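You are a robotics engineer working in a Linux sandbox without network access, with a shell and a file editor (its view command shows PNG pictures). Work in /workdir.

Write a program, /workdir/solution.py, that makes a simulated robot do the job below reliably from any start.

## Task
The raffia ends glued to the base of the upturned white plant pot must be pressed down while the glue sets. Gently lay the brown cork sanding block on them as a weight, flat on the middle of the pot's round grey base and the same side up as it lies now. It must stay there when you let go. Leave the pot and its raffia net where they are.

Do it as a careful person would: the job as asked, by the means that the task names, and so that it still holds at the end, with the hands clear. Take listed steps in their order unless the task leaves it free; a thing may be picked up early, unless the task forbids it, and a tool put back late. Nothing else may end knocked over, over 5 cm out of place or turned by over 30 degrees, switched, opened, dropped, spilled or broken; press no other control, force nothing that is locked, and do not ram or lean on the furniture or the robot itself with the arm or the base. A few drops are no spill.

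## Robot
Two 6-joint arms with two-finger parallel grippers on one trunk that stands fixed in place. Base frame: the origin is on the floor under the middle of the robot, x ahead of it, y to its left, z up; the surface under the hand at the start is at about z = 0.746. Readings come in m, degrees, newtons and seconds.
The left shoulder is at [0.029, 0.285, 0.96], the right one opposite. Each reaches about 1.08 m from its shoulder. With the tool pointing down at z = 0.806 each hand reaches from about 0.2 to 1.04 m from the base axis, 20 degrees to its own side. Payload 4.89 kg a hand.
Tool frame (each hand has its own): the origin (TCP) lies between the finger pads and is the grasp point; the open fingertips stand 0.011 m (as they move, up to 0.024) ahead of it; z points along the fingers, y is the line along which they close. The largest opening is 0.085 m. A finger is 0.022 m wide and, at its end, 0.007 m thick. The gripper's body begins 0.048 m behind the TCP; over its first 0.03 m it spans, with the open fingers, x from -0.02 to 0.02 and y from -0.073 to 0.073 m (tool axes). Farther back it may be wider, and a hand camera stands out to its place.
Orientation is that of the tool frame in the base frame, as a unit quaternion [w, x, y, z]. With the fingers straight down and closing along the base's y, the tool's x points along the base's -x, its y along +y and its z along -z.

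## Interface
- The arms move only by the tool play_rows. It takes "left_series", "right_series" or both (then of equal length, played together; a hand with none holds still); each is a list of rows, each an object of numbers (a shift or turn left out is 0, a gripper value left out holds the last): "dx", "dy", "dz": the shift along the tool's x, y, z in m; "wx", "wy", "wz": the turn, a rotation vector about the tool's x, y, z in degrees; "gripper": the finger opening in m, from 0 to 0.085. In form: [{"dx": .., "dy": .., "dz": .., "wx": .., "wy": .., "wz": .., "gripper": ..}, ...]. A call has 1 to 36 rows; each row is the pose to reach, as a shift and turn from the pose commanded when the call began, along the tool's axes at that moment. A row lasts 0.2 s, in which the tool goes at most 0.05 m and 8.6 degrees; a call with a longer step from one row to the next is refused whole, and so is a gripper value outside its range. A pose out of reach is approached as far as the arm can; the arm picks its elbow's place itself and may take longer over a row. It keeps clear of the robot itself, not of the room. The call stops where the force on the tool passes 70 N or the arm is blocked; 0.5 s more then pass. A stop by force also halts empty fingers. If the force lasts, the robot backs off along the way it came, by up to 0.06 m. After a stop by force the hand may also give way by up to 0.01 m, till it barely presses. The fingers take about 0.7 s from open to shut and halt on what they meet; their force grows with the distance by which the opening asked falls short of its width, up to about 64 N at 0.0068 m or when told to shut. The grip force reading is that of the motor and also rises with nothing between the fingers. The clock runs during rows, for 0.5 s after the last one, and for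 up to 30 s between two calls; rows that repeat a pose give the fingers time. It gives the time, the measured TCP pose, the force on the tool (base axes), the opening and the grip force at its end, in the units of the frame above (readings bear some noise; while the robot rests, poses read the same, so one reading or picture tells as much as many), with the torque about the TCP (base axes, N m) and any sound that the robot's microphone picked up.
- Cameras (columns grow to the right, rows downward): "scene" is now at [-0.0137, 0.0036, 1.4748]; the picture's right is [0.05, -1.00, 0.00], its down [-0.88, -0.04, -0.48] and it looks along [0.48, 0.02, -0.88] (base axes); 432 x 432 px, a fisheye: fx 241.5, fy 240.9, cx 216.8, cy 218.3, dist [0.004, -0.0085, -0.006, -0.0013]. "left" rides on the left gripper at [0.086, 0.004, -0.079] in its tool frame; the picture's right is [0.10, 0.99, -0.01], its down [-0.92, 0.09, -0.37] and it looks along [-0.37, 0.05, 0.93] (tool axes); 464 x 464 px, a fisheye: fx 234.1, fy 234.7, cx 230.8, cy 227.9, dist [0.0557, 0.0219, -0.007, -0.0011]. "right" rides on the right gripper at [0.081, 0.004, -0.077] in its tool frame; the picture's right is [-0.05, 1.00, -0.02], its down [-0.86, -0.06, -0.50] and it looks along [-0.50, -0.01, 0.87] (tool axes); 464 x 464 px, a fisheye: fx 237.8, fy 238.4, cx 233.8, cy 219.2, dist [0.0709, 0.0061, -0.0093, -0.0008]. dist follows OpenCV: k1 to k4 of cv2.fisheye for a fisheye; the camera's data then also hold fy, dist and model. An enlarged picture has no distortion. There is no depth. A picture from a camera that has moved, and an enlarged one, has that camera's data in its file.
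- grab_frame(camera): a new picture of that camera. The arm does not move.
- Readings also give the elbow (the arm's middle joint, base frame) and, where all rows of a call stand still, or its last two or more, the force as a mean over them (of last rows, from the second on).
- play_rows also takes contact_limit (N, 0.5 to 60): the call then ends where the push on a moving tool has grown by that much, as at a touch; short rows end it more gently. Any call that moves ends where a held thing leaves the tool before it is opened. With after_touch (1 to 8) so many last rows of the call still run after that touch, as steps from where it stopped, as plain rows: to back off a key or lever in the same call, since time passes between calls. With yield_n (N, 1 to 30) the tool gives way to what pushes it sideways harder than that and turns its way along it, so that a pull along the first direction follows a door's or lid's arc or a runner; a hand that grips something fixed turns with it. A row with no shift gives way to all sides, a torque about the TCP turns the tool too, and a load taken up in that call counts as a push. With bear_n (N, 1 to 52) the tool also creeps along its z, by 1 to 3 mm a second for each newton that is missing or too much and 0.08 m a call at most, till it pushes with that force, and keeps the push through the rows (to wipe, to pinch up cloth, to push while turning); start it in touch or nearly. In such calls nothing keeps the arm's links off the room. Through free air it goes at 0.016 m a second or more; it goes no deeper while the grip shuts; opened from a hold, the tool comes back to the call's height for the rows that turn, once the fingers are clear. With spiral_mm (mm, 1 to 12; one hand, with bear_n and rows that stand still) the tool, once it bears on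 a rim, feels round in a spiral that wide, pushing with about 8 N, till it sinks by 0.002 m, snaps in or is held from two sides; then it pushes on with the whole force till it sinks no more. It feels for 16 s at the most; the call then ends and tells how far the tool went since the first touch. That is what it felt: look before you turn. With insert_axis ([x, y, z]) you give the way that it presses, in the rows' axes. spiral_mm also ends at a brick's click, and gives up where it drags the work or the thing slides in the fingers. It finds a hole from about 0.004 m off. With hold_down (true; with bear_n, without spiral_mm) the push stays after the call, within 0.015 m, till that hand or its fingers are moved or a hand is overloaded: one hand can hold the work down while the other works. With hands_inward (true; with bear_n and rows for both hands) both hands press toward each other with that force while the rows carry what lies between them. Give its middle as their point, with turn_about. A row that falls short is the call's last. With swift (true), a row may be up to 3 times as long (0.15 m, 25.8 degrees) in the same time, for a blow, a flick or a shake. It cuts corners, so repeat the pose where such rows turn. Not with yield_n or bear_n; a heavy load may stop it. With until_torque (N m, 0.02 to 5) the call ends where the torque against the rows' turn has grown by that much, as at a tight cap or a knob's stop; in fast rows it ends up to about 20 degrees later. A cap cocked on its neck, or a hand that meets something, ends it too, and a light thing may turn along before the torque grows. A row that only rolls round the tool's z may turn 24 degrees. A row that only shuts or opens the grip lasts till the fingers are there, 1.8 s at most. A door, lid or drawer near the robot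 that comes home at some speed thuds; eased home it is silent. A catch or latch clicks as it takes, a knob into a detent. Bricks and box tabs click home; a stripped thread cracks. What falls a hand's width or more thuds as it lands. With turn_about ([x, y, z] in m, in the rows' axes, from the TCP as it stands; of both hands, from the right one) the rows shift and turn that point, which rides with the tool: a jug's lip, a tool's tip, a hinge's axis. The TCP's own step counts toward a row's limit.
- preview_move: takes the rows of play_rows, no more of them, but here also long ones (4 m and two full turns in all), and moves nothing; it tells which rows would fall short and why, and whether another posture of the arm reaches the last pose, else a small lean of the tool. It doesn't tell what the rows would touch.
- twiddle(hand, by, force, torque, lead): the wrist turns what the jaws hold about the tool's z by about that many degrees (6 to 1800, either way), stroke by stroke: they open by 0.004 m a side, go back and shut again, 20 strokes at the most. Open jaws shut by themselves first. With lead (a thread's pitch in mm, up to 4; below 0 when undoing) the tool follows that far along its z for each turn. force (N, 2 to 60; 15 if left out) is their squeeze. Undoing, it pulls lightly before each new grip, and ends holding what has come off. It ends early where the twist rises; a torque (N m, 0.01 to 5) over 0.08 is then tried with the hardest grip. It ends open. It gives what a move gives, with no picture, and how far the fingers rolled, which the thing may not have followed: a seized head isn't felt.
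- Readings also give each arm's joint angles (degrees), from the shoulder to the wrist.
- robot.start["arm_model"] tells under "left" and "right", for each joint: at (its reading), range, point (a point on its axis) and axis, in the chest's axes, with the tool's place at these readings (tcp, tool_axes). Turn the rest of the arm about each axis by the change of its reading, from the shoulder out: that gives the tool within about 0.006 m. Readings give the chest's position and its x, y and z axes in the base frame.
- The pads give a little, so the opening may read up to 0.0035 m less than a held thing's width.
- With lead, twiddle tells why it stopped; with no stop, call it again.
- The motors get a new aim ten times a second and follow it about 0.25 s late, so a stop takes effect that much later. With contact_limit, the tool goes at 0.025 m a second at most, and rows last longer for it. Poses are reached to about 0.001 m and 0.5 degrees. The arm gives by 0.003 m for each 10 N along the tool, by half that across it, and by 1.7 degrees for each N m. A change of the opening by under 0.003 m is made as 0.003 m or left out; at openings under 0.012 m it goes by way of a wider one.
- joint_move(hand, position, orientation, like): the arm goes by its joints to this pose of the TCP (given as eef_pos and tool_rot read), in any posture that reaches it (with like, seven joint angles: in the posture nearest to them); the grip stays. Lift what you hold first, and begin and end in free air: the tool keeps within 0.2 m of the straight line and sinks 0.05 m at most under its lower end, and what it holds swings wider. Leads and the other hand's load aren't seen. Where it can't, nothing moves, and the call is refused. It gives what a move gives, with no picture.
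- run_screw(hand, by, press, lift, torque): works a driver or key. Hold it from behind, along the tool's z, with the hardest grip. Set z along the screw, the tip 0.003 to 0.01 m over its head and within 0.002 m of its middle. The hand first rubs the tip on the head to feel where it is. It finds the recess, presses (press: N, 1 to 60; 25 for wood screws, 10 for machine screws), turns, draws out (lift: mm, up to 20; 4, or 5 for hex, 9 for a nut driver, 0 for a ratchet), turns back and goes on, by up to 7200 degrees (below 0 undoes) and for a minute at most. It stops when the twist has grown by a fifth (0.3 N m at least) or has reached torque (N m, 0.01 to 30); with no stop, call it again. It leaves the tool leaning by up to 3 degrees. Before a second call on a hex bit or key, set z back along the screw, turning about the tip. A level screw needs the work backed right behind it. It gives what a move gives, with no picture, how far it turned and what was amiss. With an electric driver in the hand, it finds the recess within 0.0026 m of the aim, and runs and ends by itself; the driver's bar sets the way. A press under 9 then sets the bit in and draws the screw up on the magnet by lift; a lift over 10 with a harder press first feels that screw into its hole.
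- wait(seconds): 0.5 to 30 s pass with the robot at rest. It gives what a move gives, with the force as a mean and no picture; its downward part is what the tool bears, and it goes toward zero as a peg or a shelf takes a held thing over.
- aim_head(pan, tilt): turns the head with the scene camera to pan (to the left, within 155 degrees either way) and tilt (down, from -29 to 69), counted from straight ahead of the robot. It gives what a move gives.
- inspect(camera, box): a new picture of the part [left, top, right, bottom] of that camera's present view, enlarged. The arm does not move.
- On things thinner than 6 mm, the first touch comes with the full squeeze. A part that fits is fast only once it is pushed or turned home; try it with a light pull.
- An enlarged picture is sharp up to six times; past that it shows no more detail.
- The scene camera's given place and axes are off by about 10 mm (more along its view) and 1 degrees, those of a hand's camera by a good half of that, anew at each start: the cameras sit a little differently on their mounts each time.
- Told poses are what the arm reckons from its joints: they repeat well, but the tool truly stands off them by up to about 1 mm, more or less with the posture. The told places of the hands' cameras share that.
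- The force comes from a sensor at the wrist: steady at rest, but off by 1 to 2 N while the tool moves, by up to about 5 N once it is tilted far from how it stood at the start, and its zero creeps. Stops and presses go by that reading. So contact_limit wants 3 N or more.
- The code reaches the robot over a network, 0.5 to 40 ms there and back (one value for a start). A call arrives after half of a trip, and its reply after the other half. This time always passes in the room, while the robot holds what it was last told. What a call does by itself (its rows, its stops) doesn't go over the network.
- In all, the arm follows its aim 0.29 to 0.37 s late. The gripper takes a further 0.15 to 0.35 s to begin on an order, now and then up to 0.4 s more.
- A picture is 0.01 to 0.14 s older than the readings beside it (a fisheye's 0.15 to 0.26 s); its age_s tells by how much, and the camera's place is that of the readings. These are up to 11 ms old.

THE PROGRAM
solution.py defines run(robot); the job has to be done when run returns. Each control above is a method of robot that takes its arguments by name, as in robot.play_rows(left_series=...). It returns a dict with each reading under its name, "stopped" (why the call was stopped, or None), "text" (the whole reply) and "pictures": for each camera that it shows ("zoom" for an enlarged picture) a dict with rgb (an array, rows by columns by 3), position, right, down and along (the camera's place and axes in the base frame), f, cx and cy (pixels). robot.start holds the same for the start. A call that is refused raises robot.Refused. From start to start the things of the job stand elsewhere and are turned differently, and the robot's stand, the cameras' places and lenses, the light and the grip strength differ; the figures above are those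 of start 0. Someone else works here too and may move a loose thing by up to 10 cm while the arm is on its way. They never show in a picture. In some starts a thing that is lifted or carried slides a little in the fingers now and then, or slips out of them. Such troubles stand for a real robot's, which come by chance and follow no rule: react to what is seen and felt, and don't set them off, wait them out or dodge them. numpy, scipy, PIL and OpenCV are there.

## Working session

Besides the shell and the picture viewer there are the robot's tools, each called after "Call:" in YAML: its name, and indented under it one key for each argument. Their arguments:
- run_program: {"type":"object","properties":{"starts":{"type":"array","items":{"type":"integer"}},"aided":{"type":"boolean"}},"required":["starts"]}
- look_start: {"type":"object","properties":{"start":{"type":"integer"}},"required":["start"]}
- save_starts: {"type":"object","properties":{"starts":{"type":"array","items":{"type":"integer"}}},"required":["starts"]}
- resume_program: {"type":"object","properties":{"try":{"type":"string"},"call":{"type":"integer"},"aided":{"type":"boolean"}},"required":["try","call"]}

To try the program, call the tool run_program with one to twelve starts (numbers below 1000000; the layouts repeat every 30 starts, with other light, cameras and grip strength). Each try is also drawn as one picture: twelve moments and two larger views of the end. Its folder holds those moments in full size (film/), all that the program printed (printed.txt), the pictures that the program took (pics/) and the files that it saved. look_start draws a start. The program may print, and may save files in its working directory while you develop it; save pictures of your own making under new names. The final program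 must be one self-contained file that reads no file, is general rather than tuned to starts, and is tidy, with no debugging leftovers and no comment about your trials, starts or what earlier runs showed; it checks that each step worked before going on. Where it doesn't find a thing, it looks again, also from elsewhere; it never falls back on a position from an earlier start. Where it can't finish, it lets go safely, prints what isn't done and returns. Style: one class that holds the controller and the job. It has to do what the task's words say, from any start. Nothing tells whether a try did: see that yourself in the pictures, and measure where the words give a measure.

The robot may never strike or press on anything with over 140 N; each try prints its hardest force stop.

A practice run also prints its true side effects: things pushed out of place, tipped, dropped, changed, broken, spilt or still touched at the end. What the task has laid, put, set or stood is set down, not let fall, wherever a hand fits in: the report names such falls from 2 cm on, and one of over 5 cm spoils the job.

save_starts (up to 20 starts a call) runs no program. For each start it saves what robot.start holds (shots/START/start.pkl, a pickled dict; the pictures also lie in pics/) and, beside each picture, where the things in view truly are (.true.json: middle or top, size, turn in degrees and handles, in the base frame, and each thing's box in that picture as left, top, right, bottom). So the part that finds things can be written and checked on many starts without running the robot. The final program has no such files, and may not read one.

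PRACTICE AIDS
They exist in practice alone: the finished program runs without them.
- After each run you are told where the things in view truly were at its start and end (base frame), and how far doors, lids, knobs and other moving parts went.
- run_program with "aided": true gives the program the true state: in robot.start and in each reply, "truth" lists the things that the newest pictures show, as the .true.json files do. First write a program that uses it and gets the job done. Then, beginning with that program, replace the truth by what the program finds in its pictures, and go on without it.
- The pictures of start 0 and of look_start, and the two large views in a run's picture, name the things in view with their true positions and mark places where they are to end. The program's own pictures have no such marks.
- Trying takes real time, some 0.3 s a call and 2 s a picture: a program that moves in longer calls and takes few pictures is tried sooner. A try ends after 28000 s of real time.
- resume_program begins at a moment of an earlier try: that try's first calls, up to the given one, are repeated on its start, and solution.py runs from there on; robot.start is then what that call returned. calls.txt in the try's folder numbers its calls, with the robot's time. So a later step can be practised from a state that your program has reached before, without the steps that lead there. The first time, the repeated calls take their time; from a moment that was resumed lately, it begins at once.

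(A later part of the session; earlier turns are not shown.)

View /workdir/m_scene.png

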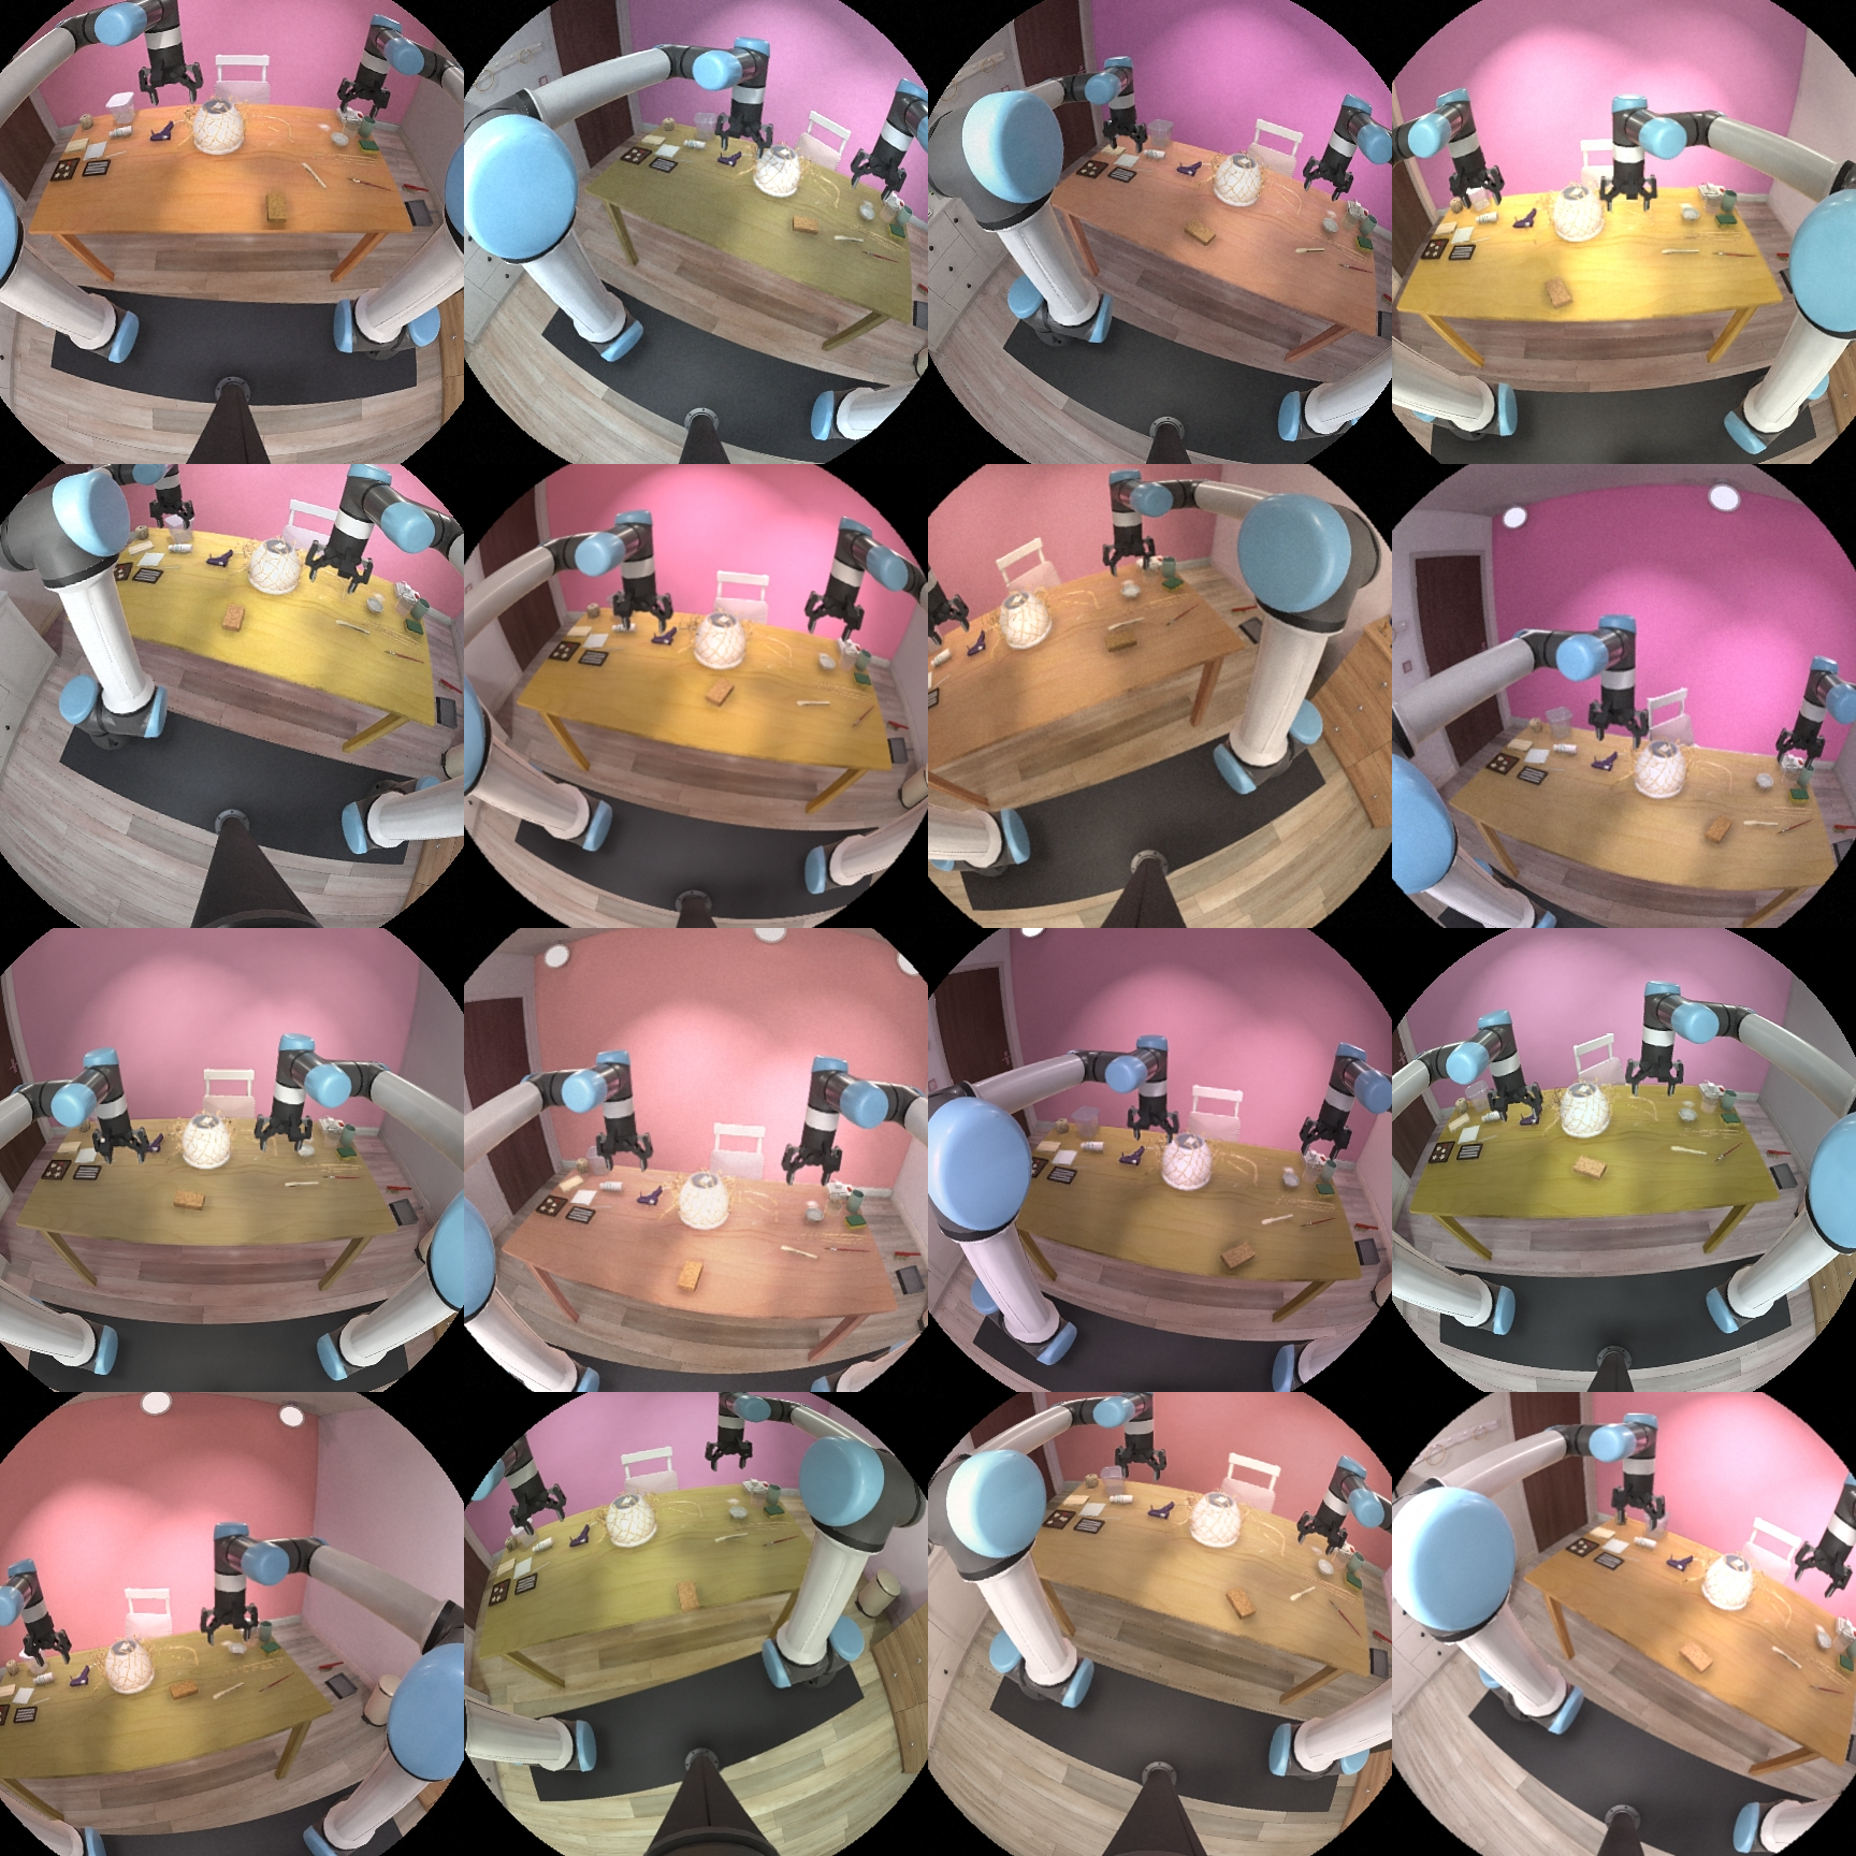

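View /workdir/m_left.png

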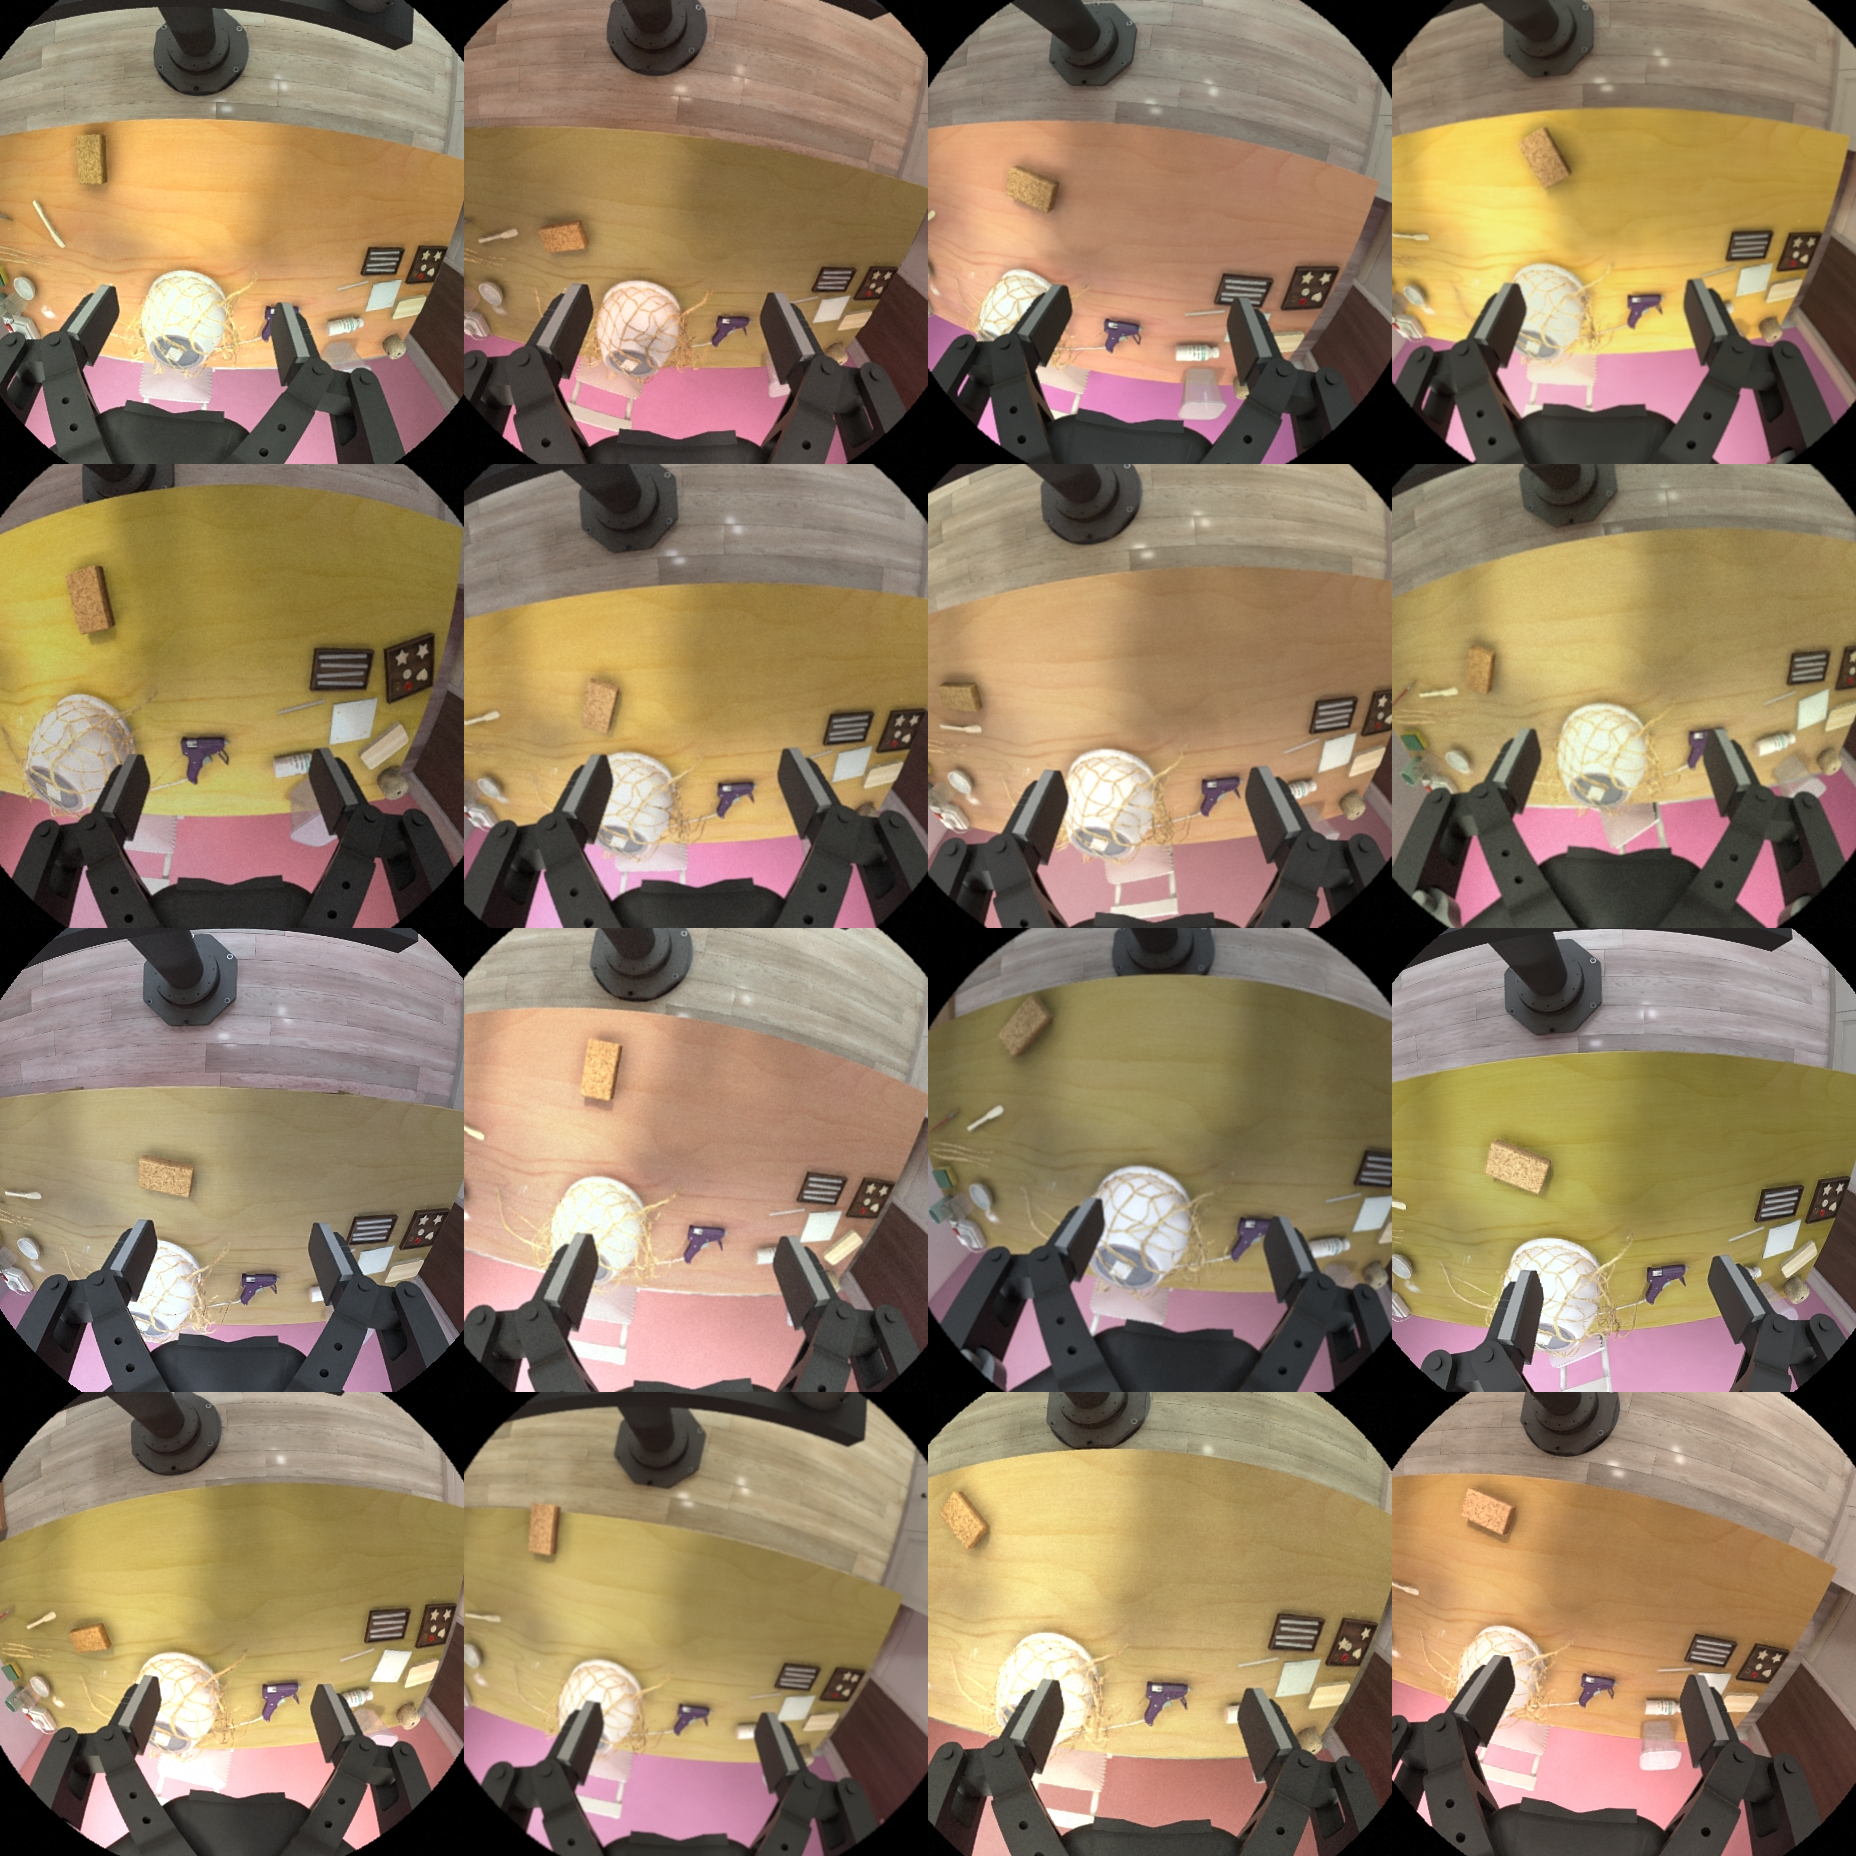

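View /workdir/m_right.png

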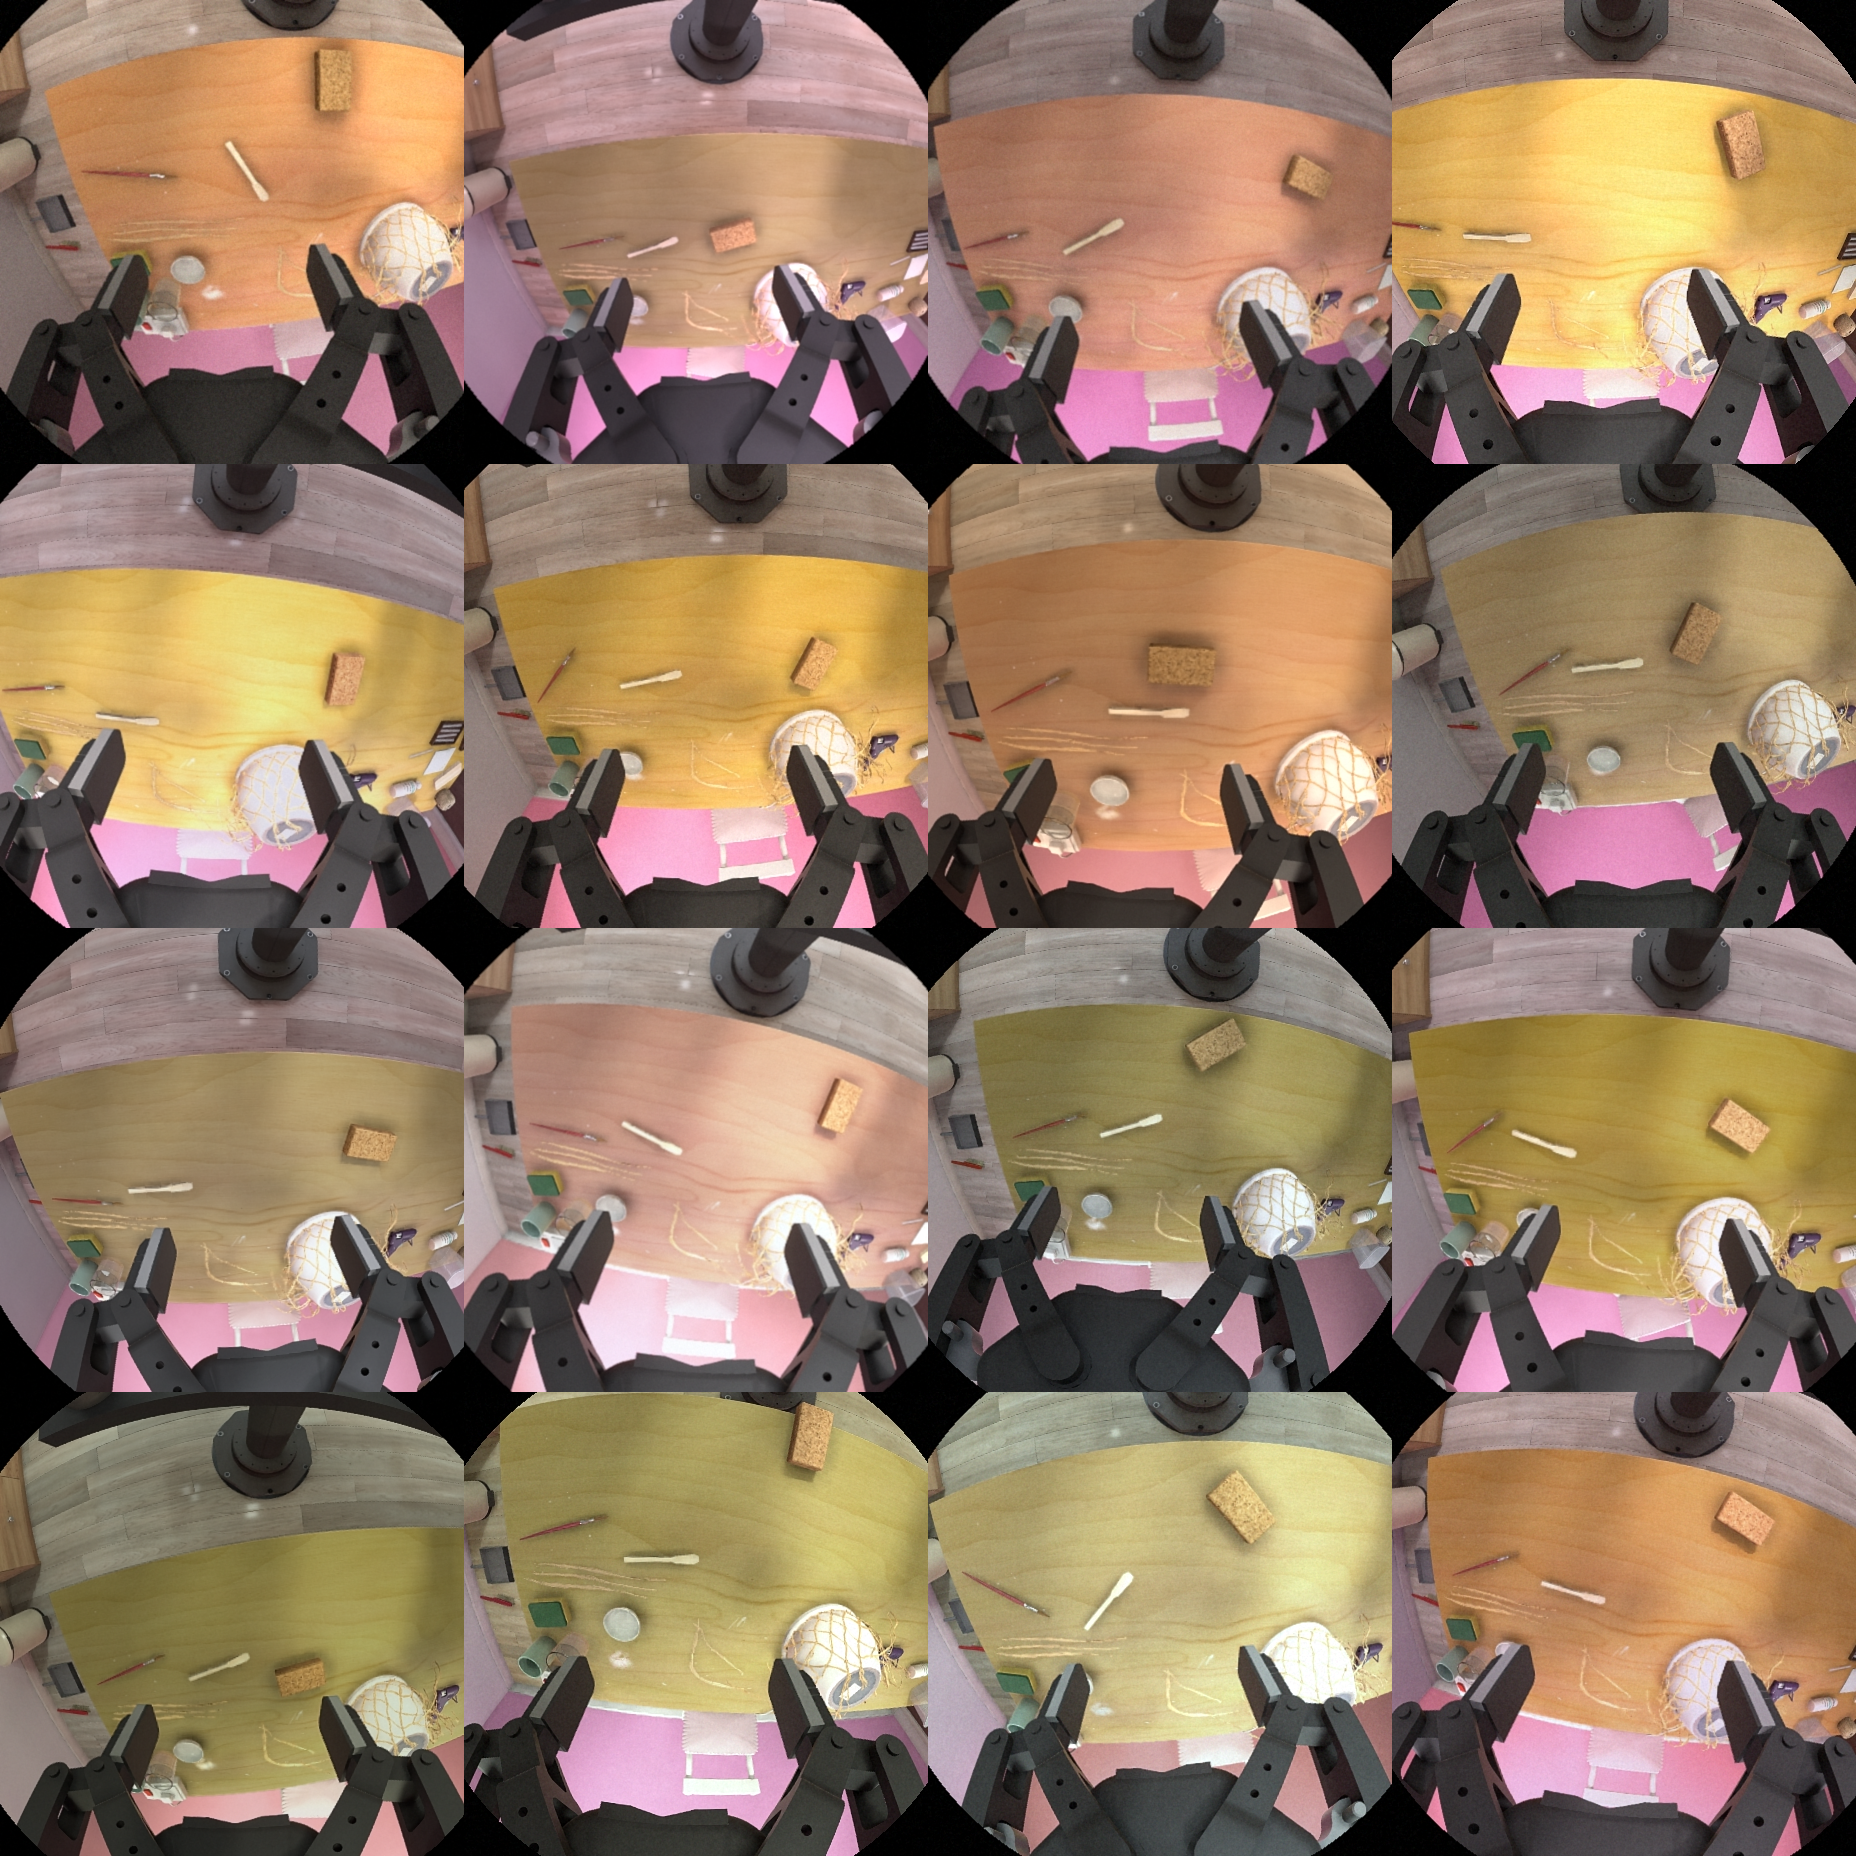

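```bash
cd /workdir; cat > solution.py <<'E'
import numpy as np, pickle
from scipy.spatial.transform import Rotation as Rot

def R_of(q): return Rot.from_quat([q[1],q[2],q[3],q[0]]).as_matrix()
def tool(heading, lean):
    return (Rot.from_euler('z',heading,degrees=True)*Rot.from_euler('y',-lean,degrees=True)).as_matrix()@np.diag([1.,-1,-1])
def project(c,P):
    d=np.asarray(P)-c['position']; x,y,z=d@c['right'],d@c['down'],d@c['along']
    r=np.hypot(x,y)+1e-12; t=np.arctan2(r,z); k=c['dist']
    td=t*(1+k[0]*t**2+k[1]*t**4+k[2]*t**6+k[3]*t**8)
    return np.array([c['cx']+c['f']*td*x/r,c['cy']+c['fy']*td*y/r])
class J:
    def __init__(s,robot):
        s.r=robot; s.last=robot.start; s.log=[]; s.T={}
        s.st={h:(np.array(s.last[h+'_eef_pos']),180.,0.) for h in('left','right')}
        s.note(robot.start,'start')
    def note(s,rep,tag):
        for t in rep.get('truth',[]) or []: s.T[t['name']]=t
        s.log.append((tag,rep)); return rep
    def move(s,h,p,hd,ln,step=0.035,grip=None,**kw):
        p0,h0,l0=s.st[h]; p=np.array(p,float)
        n=int(max(np.linalg.norm(p-p0)/step,(abs(hd-h0)+abs(ln-l0))/7,0))+1
        R0=tool(h0,l0); rows=[]
        for i in range(1,n+1):
            a=i/n; d=R0.T@(p-p0)*a; w=Rot.from_matrix(R0.T@tool(h0+a*(hd-h0),l0+a*(ln-l0))).as_rotvec(degrees=True)
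            rows.append(dict(zip(('dx','dy','dz','wx','wy','wz'),map(float,[*d,*w]))))
            if grip is not None: rows[-1]['gripper']=grip
        rep=s.r.play_rows(**{h+'_series':rows},**kw); s.st[h]=(p,hd,ln); s.last=rep
        print('move',h,p.round(4),hd,ln,'->',rep[h+'_eef_pos'],round(np.degrees(Rot.from_matrix(R_of(rep[h+'_tool_rot']).T@tool(hd,ln)).magnitude()),2),rep[h+'_joint angles'],rep['stopped'],rep[h+'_contact_force'],rep[h+'_wrist_torque'],rep[h+'_finger_gap'],rep[h+'_finger_force'],list(rep['pictures']),rep['time_s'])
        return rep
    def pic(s,cam,tag):
        return s.note(s.r.grab_frame(camera=cam),tag)['pictures'][cam]
    def zoom(s,cam,c,P,half,tag):
        u,v=project(c,P)
        rep=s.note(s.r.inspect(camera=cam,box=[int(u-half),int(v-half),int(u+half),int(v+half)]),tag)
        z=rep['pictures']['zoom']; print(rep['text'],{k:(v if k!='rgb' else v.shape) for k,v in z.items()})
def run(robot):
    s=J(robot)
    B=s.T['sanding block']; P=np.array(s.T['white plant pot base']['top']); b=np.array(B['centre'])
    rep=s.note(robot.aim_head(pan=0,tilt=45),'head'); print(rep['text'],list(rep['pictures']))
    c=s.pic('scene','scene')
    s.zoom('scene',c,P,36,'zpot'); s.zoom('scene',c,b,36,'zblock'); s.zoom('scene',c,[.68,0,.76],90,'zall')
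    d=tool(180,0).T@(P+[0,0,.04]-s.st['left'][0])
    rep=robot.preview_move(left_series=[dict(dx=d[0],dy=d[1],dz=d[2])]); print(rep)
    s.move('left',[.62,.2,1.1],10,30)
    s.move('left',P+[-.1,0,.12],10,30)
    c=s.pic('left','pot1'); s.zoom('left',c,P,90,'pot1z')
    s.move('left',P+[-.04,0,.08],10,30)
    c=s.pic('left','pot2'); s.zoom('left',c,P,90,'pot2z')
    s.move('left',[.65,.05,1.05],10,30)
    s.move('right',[.65,-.2,.98],180+40,-30)
    c=s.pic('right','pot3'); s.zoom('right',c,P,50,'pot3z')
    s.move('right',[.5,-.4,1.1],180,0)
    s.move('left',b+[-.05,0,.2],10,30)
    c=s.pic('left','b1'); s.zoom('left',c,b,80,'b1z')
    print(s.last['text'])
    pickle.dump(s.log,open('log.pkl','wb'))
E
```

```text
(no output)
```

Call:
run_program:
  starts: [1]
  aided: true

```text
start 1: the program ran to its end; ended at 21 s after 21 calls; force stops 0; side effects: none; picture: runs/002_start1/film.png
truly, at the start (base frame, m): sanding block middle [0.718, -0.102, 0.761], turned -78.0 degrees; white plant pot base top [0.95, 0.077, 0.917], turned -93.0 degrees; raffia tail middle [0.86, 0.166, 0.837]; raffia tail middle [0.873, 0.087, 0.864]; raffia tail middle [0.871, 0.125, 0.853]; raffia tail middle [0.875, 0.088, 0.861]
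truly, at the end (base frame, m): sanding block middle [0.718, -0.102, 0.761], turned -78.0 degrees; white plant pot base top [0.95, 0.077, 0.917], turned -93.0 degrees; raffia tail middle [0.889, 0.01, 0.851]; raffia tail middle [0.909, 0.017, 0.861]; raffia tail middle [0.914, -0.023, 0.837]; raffia tail middle [0.887, 0.069, 0.868]; raffia tail middle [0.873, 0.087, 0.864]; raffia tail middle [0.875, 0.088, 0.861]; wooden pressing stick middle [0.741, -0.319, 0.752], turned 105.0 degrees; raffia tail middle [0.927, 0.058, 0.877]; raffia tail middle [0.871, 0.125, 0.853]; raffia tail middle [0.969, 0.025, 0.873]; raffia tail middle [0.976, -0.025, 0.841]; raffia tail middle [0.979, -0.033, 0.843]; raffia tail middle [0.86, 0.166, 0.837]; raffia tail middle [0.993, -0.064, 0.829]
, 1.6] [0.07, 0.19, 0.03] 0.0853 0.1 [] 11.1
2.35 times; it has an f, cx and cy of its own {'position': array([0.9378, 0.0878, 1.1037]), 'right': array([ 0.225 , -0.9713,  0.0764]), 'down': array([-0.9671, -0.2322, -0.1041]), 'along': array([ 0.1188, -0.0504, -0.9916]), 'f': 537.6, 'cx': 237.7, 'cy': 197.6, 'age_s': 0.199, 'rgb': (464, 464, 3)}
move left [0.65 0.05 1.05] 10 30 -> [0.65, 0.0504, 1.0499] 0.25 [27.1, 19.4, 0.0, 92.1, 136.3, 107.7, -146.9] None [0.9, -0.6, 0.8] [0.09, 0.18, 0.05] 0.0853 0.1 [] 13.3
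move right [ 0.65 -0.2   0.98] 220 -30 -> [0.65, -0.2003, 0.9807] 0.15 [0.9, 12.0, 0.0, 113.4, 149.6, 71.6, -35.3] None [-3.9, -1.0, 0.3] [0.11, -0.39, -0.11] 0.0853 0.1 [] 16.1
3.82 times; it has an f, cx and cy of its own {'position': array([ 0.5669, -0.2773,  1.0072]), 'right': array([-0.5596,  0.828 ,  0.0341]), 'down': array([0.468 , 0.2817, 0.8376]), 'along': array([ 0.684 ,  0.4848, -0.5451]), 'f': 826.6, 'cx': 88.2, 'cy': -141.9, 'age_s': 0.237, 'rgb': (464, 464, 3)}
move right [ 0.5 -0.4  1.1] 180 0 -> [0.4997, -0.4001, 1.1004] 0.2 [-15.1, -9.6, 0.0, 105.0, 95.5, 90.1, -15.1] None [-0.5, -0.3, 0.5] [0.01, -0.02, -0.01] 0.0853 0.0 [] 19.0
move left [ 0.668 -0.102  0.961] 10 30 -> [0.6679, -0.1023, 0.9612] 0.28 [37.5, 38.9, 0.0, 74.6, 134.6, 111.9, -136.6] None [0.2, -1.1, 1.3] [0.17, 0.15, 0.08] 0.0853 0.0 [] 20.8
2.70 times; it has an f, cx and cy of its own {'position': array([ 0.6963, -0.0921,  1.0673]), 'right': array([ 0.2249, -0.972 ,  0.068 ]), 'down': array([-0.9675, -0.231 , -0.1031]), 'along': array([ 0.116 , -0.0426, -0.9923]), 'f': 617.8, 'cx': 247.5, 'cy': 203.1, 'age_s': 0.178, 'rgb': (464, 464, 3)}
time_s: 20.8
left_eef_pos: [0.6679, -0.1023, 0.9612]
left_tool_rot: [-0.025, 0.962, 0.084, 0.258]
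left_contact_force: [0.2, -1.1, 1.3]
left_wrist_torque: [0.17, 0.15, 0.08]
left_finger_gap: 0.0853
left_finger_force: 0.0
left_joint angles: [37.5, 38.9, 0.0, 74.6, 134.6, 111.9, -136.6]
left_elbow: [0.2669, 0.252, 1.2908]
right_eef_pos: [0.5002, -0.4, 1.1005]
right_tool_rot: [-0.001, -0.001, 1.0, -0.001]
right_contact_force: [0.0, -0.1, -0.1]
right_wrist_torque: [0.02, 0.05, 0.0]
right_finger_gap: 0.0853
right_finger_force: 0.0
right_joint angles: [-15.1, -9.5, 0.0, 104.8, 95.3, 90.1, -15.1]
right_elbow: [-0.0061, -0.395, 1.379]
left joints allow a turn about the tool's z of: [30.0, -310.0]
chest position: [-0.0002, -0.0002, 0.96]
chest axes: [[1.0, -0.0001, 0.0001], [0.0001, 1.0, 0.0], [-0.0001, 0.0, 1.0]]
head pan, tilt: [0.1, 45.0]
```

```bash
cd /workdir; ls -R runs/002_start1; head -60 runs/002_start1/printed.txt | cut -c1-900; cat > mont.py <<'E'
import sys
from PIL import Image, ImageDraw
out,cols,size=sys.argv[1],int(sys.argv[2]),int(sys.argv[3]); fs=sys.argv[4:]
M=Image.new('RGB',(size*cols,size*((len(fs)+cols-1)//cols)))
for i,f in enumerate(fs):
    im=Image.open(f).convert('RGB'); im.thumbnail((size,size)) if max(im.size)>size else None
    if max(im.size)<size: im=im.resize((im.size[0]*size//max(im.size),im.size[1]*size//max(im.size)),Image.LANCZOS)
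    ImageDraw.Draw(im).text((3,3),f.replace('runs/','').replace('/pics',''),fill=(0,255,255))
    M.paste(im,(i%cols*size,i//cols*size))
M.save(out)
E
python3 mont.py m.png 4 464 runs/002_start1/pics/*.png
```

```text
runs/002_start1:
calls.txt
film
film.png
log.pkl
pics
printed.txt
solution.py

runs/002_start1/film:
00_0s.png
01_0s.png
02_1s.png
03_1s.png
04_8s.png
05_8s.png
06_13s.png
07_13s.png
08_19s.png
09_19s.png
10_21s.png
11_21s.png

runs/002_start1/pics:
000_left.json
000_left.png
000_right.json
000_right.png
000_scene.json
000_scene.png
002_scene.json
002_scene.png
003_zoom.json
003_zoom.png
004_zoom.json
004_zoom.png
005_zoom.json
005_zoom.png
010_left.json
010_left.png
011_zoom.json
011_zoom.png
013_left.json
013_left.png
014_zoom.json
014_zoom.png
018_right.json
018_right.png
019_zoom.json
019_zoom.png
023_left.json
023_left.png
024_zoom.json
024_zoom.png
time_s: 1.3
left_eef_pos: [0.5343, 0.1682, 1.1365]
left_tool_rot: [0.0, 0.001, 1.0, 0.0]
left_contact_force: [-0.1, 0.1, 0.1]
left_wrist_torque: [-0.01, -0.01, 0.0]
left_finger_gap: 0.0853
left_finger_force: 0.1
left_joint angles: [13.5, 3.8, 0.0, 87.0, 90.8, 90.0, 13.5]
left_elbow: [0.0859, 0.407, 1.384]
right_eef_pos: [0.5289, -0.1848, 1.1559]
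right_tool_rot: [0.0, 0.0, 1.0, 0.0]
right_contact_force: [0.0, -0.3, 0.1]
right_wrist_torque: [0.05, 0.0, 0.0]
right_finger_gap: 0.0853
right_finger_force: 0.0
right_joint angles: [11.8, 2.1, 0.0, 86.0, 88.1, 90.0, 11.8]
right_elbow: [0.0741, -0.4098, 1.3851]
chest position: [-0.0001, -0.0002, 0.96]
chest axes: [[1.0, 0.0, 0.0], [0.0, 1.0, 0.0], [0.0, 0.0, 1.0]]
head pan, tilt: [0.1, 45.0] []
5.43 times; it has an f, cx and cy of its own {'position': array([6.0000e-03, 2.0000e-04, 1.4983e+00]), 'right': array([ 0.0017, -1.    ,  0.    ]), 'down': array([-0.7076, -0.0012, -0.7066]), 'along': array([ 0.7066,  0.0012, -0.7076]), 'f': 1241.7, 'cx': 310.4, 'cy': 528.9, 'age_s': 0.164, 'rgb': (432, 432, 3)}
5.79 times; it has an f, cx and cy of its own {'position': array([6.0000e-03, 2.0000e-04, 1.4983e+00]), 'right': array([ 0.0017, -1.    ,  0.    ]), 'down': array([-0.7076, -0.0012, -0.7066]), 'along': array([ 0.7066,  0.0012, -0.7076]), 'f': 1322.3, 'cx': 82.5, 'cy': 196.2, 'age_s': 0.184, 'rgb': (432, 432, 3)}
2.09 times; it has an f, cx and cy of its own {'position': array([6.0000e-03, 2.0000e-04, 1.4983e+00]), 'right': array([ 0.0017, -1.    ,  0.    ]), 'down': array([-0.7076, -0.0012, -0.7066]), 'along': array([ 0.7066,  0.0012, -0.7076]), 'f': 478.1, 'cx': 215.5, 'cy': 188.4, 'age_s': 0.16, 'rgb': (432, 432, 3)}
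{'stopped': None, 'text': 'left hand would fall short: row 1 (row 1: joint 3 at its end (1 is at the shoulder); short by 0.079 m and 0.0 degrees; no clear posture reaches the last pose from here)', 'left hand would fall short': 'row 1 (row 1: joint 3 at its end (1 is at the shoulder); short by 0.079 m and 0.0 degrees; no clear posture reaches the last pose from here)', 'truth': [{'name': 'sanding block', 'centre': [0.718, -0.102, 0.761], 'size': [0.11, 0.062, 0.03], 'yaw': -78.0, 'tilt': 0, 'foot_top_z': [0.746, 0.776]}, {'name': 'white plant pot base', 'top': [0.95, 0.077, 0.917], 'size': [0.07, 0.07], 'yaw': -93.0}, {'name': 'raffia tail', 'centre': [0.86, 0.166, 0.837], 'corners': [[0.874, 0.087, 0.904], [0.846, 0.267, 0.748], [0.846, 0.267, 0.748], [0.874, 0.087, 0.904]], 'top_z': 0.909}, {'name': 'raffia tail', 'centre': [0.873, 0.087, 0.864], 'corners': [[0.923, 0.17, 0.933], [0.89
move left [0.62 0.2  1.1 ] 10 30 -> [0.6202, 0.2002, 1.1006] 0.31 [13.1, 3.0, 0.0, 105.0, 136.3, 101.2, -159.6] None [1.2, -1.1, 1.5] [0.14, 0.28, 0.08] 0.0853 0.1 [] 7.8
move left [0.85  0.077 1.037] 10 30 -> [0.8495, 0.0767, 1.0379] 0.22 [18.4, 40.9, 0.0, 60.8, 128.6, 103.7, -154.7] None [0.1, 0.0, 1.9] [0.0, 0.18, -0.01] 0.0853 0.0 [] 9.9
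2.26 times; it has an f, cx and cy of its own {'position': array([0.8777, 0.0875, 1.1436]), 'right': array([ 0.2252, -0.9714,  0.0749]), 'down': array([-0.9671, -0.2321, -0.1034]), 'along': array([ 0.1178, -0.0492, -0.9918]), 'f': 516.8, 'cx': 206.8, 'cy': 349.5, 'age_s': 0.191, 'rgb': (464, 464, 3)}
move left [0.91  0.077 0.997] 10 30 -> [0.9097, 0.0768, 0.9978] 0.24 [17.0, 50.9, 0.0, 48.9, 127.2, 103.0, -156.0] None [0.3, -0.5, 1.6] [0.07, 0.19, 0.03] 0.0853 0.1 [] 11.1
2.35 times; it has an f, cx and cy of its own {'position': array([0.9378, 0.0878, 1.1037]), 'right': array([ 0.225 , -0.9713,  0.0764]), 'down': array([-0.9671, -0.2322, -0.1041]), 'along': array([ 0.1188, -0.0504, -0.9916]), 'f': 537.6, 'cx': 237.7, 'cy': 197.6, 'age_s': 0.199, 'rgb': (464, 464, 3)}
move left [0.65 0.05 1.05] 10 30 -> [0.65, 0.0504, 1.0499] 0.25 [27.1, 19.4, 0.0, 92.1, 136.3, 107.7, -146.9] None [0.9, -0.6, 0.8] [0.09, 0.18, 0.05] 0.0853 0.1 [] 13.3
move right [ 0.65 -0.2   0.98] 220 -30 -> [0.65, -0.2003, 0.9807] 0.15 [0.9, 12.0, 0.0, 113.4, 149.6, 71.6, -35.3] None [-3.9, -1.0, 0.3] [0.11, -0.39, -0.11] 0.0853 0.1 [] 16.1
3.82 times; it has an f, cx and cy of its own {'position': array([ 0.5669, -0.2773,  1.0072]), 'right': array([-0.5596,  0.828 ,  0.0341]), 'down': array([0.468 , 0.2817, 0.8376]), 'along': array([ 0.684 ,  0.4848, -0.5451]), 'f': 826.6, 'cx': 88.2, 'cy': -141.9, 'age_s': 0.237, 'rgb': (464, 464, 3)}
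move right [ 0.5 -0.4  1.1] 180 0 -> [0.4997, -0.4001, 1.1004] 0.2 [-15.1, -9.6, 0.0, 105.0, 95.5, 90.1, -15.1] None [-0.5, -0.3, 0.5] [0.01, -0.02, -0.01] 0.0853 0.0 [] 19.0
move left [ 0.668 -0.102  0.961] 10 30 -> [0.6679, -0.1023, 0.9612] 0.28 [37.5, 38.9, 0.0, 74.6, 134.6, 111.9, -136.6] None [0.2, -1.1, 1.3] [0.17, 0.15, 0.08] 0.0853 0.0 [] 20.8
2.70 times; it has an f, cx and cy of its own {'position': array([ 0.6963, -0.0921,  1.0673]), 'right': array([ 0.2249, -0.972 ,  0.068 ]), 'down': array([-0.9675, -0.231 , -0.1031]), 'along': array([ 0.116 , -0.0426, -0.9923]), 'f': 617.8, 'cx': 247.5, 'cy': 203.1, 'age_s': 0.178, 'rgb': (464, 464, 3)}
time_s: 20.8
left_eef_pos: [0.6679, -0.1023, 0.9612]
left_tool_rot: [-0.025, 0.962, 0.084, 0.258]
left_contact_force: [0.2, -1.1, 1.3]
left_wrist_torque: [0.17, 0.15, 0.08]
left_finger_gap: 0.0853
left_finger_force: 0.0
left_joint angles: [37.5, 38.9, 0.0, 74.6, 134.6, 111.9, -136.6]
left_elbow: [0.2669, 0.252, 1.2908]
right_eef_pos: [0.5002, -0.4, 1.1005]
right_tool_rot: [-0.001, -0.001, 1.0, -0.001]
right_contact_force: [0.0, -0.1, -0.1]
right_wrist_torque: [0.02, 0.05, 0.0]
right_finger_gap: 0.0853
right_finger_force: 0.0
right_joint angles: [-15.1, -9.5, 0.0, 104.8, 95.3, 90.1, -15.1]
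right_elbow: [-0.0061, -0.395, 1.379]
left joints allow a turn about the tool's z of: [30.0, -310.0]
chest position: [-0.0002, -0.0002, 0.96]
chest axes: [[1.0, -0.0001, 0.0001], [0.0001, 1.0, 0.0], [-0.0001, 0.0, 1.0]]
head pan, tilt: [0.1, 45.0]
```

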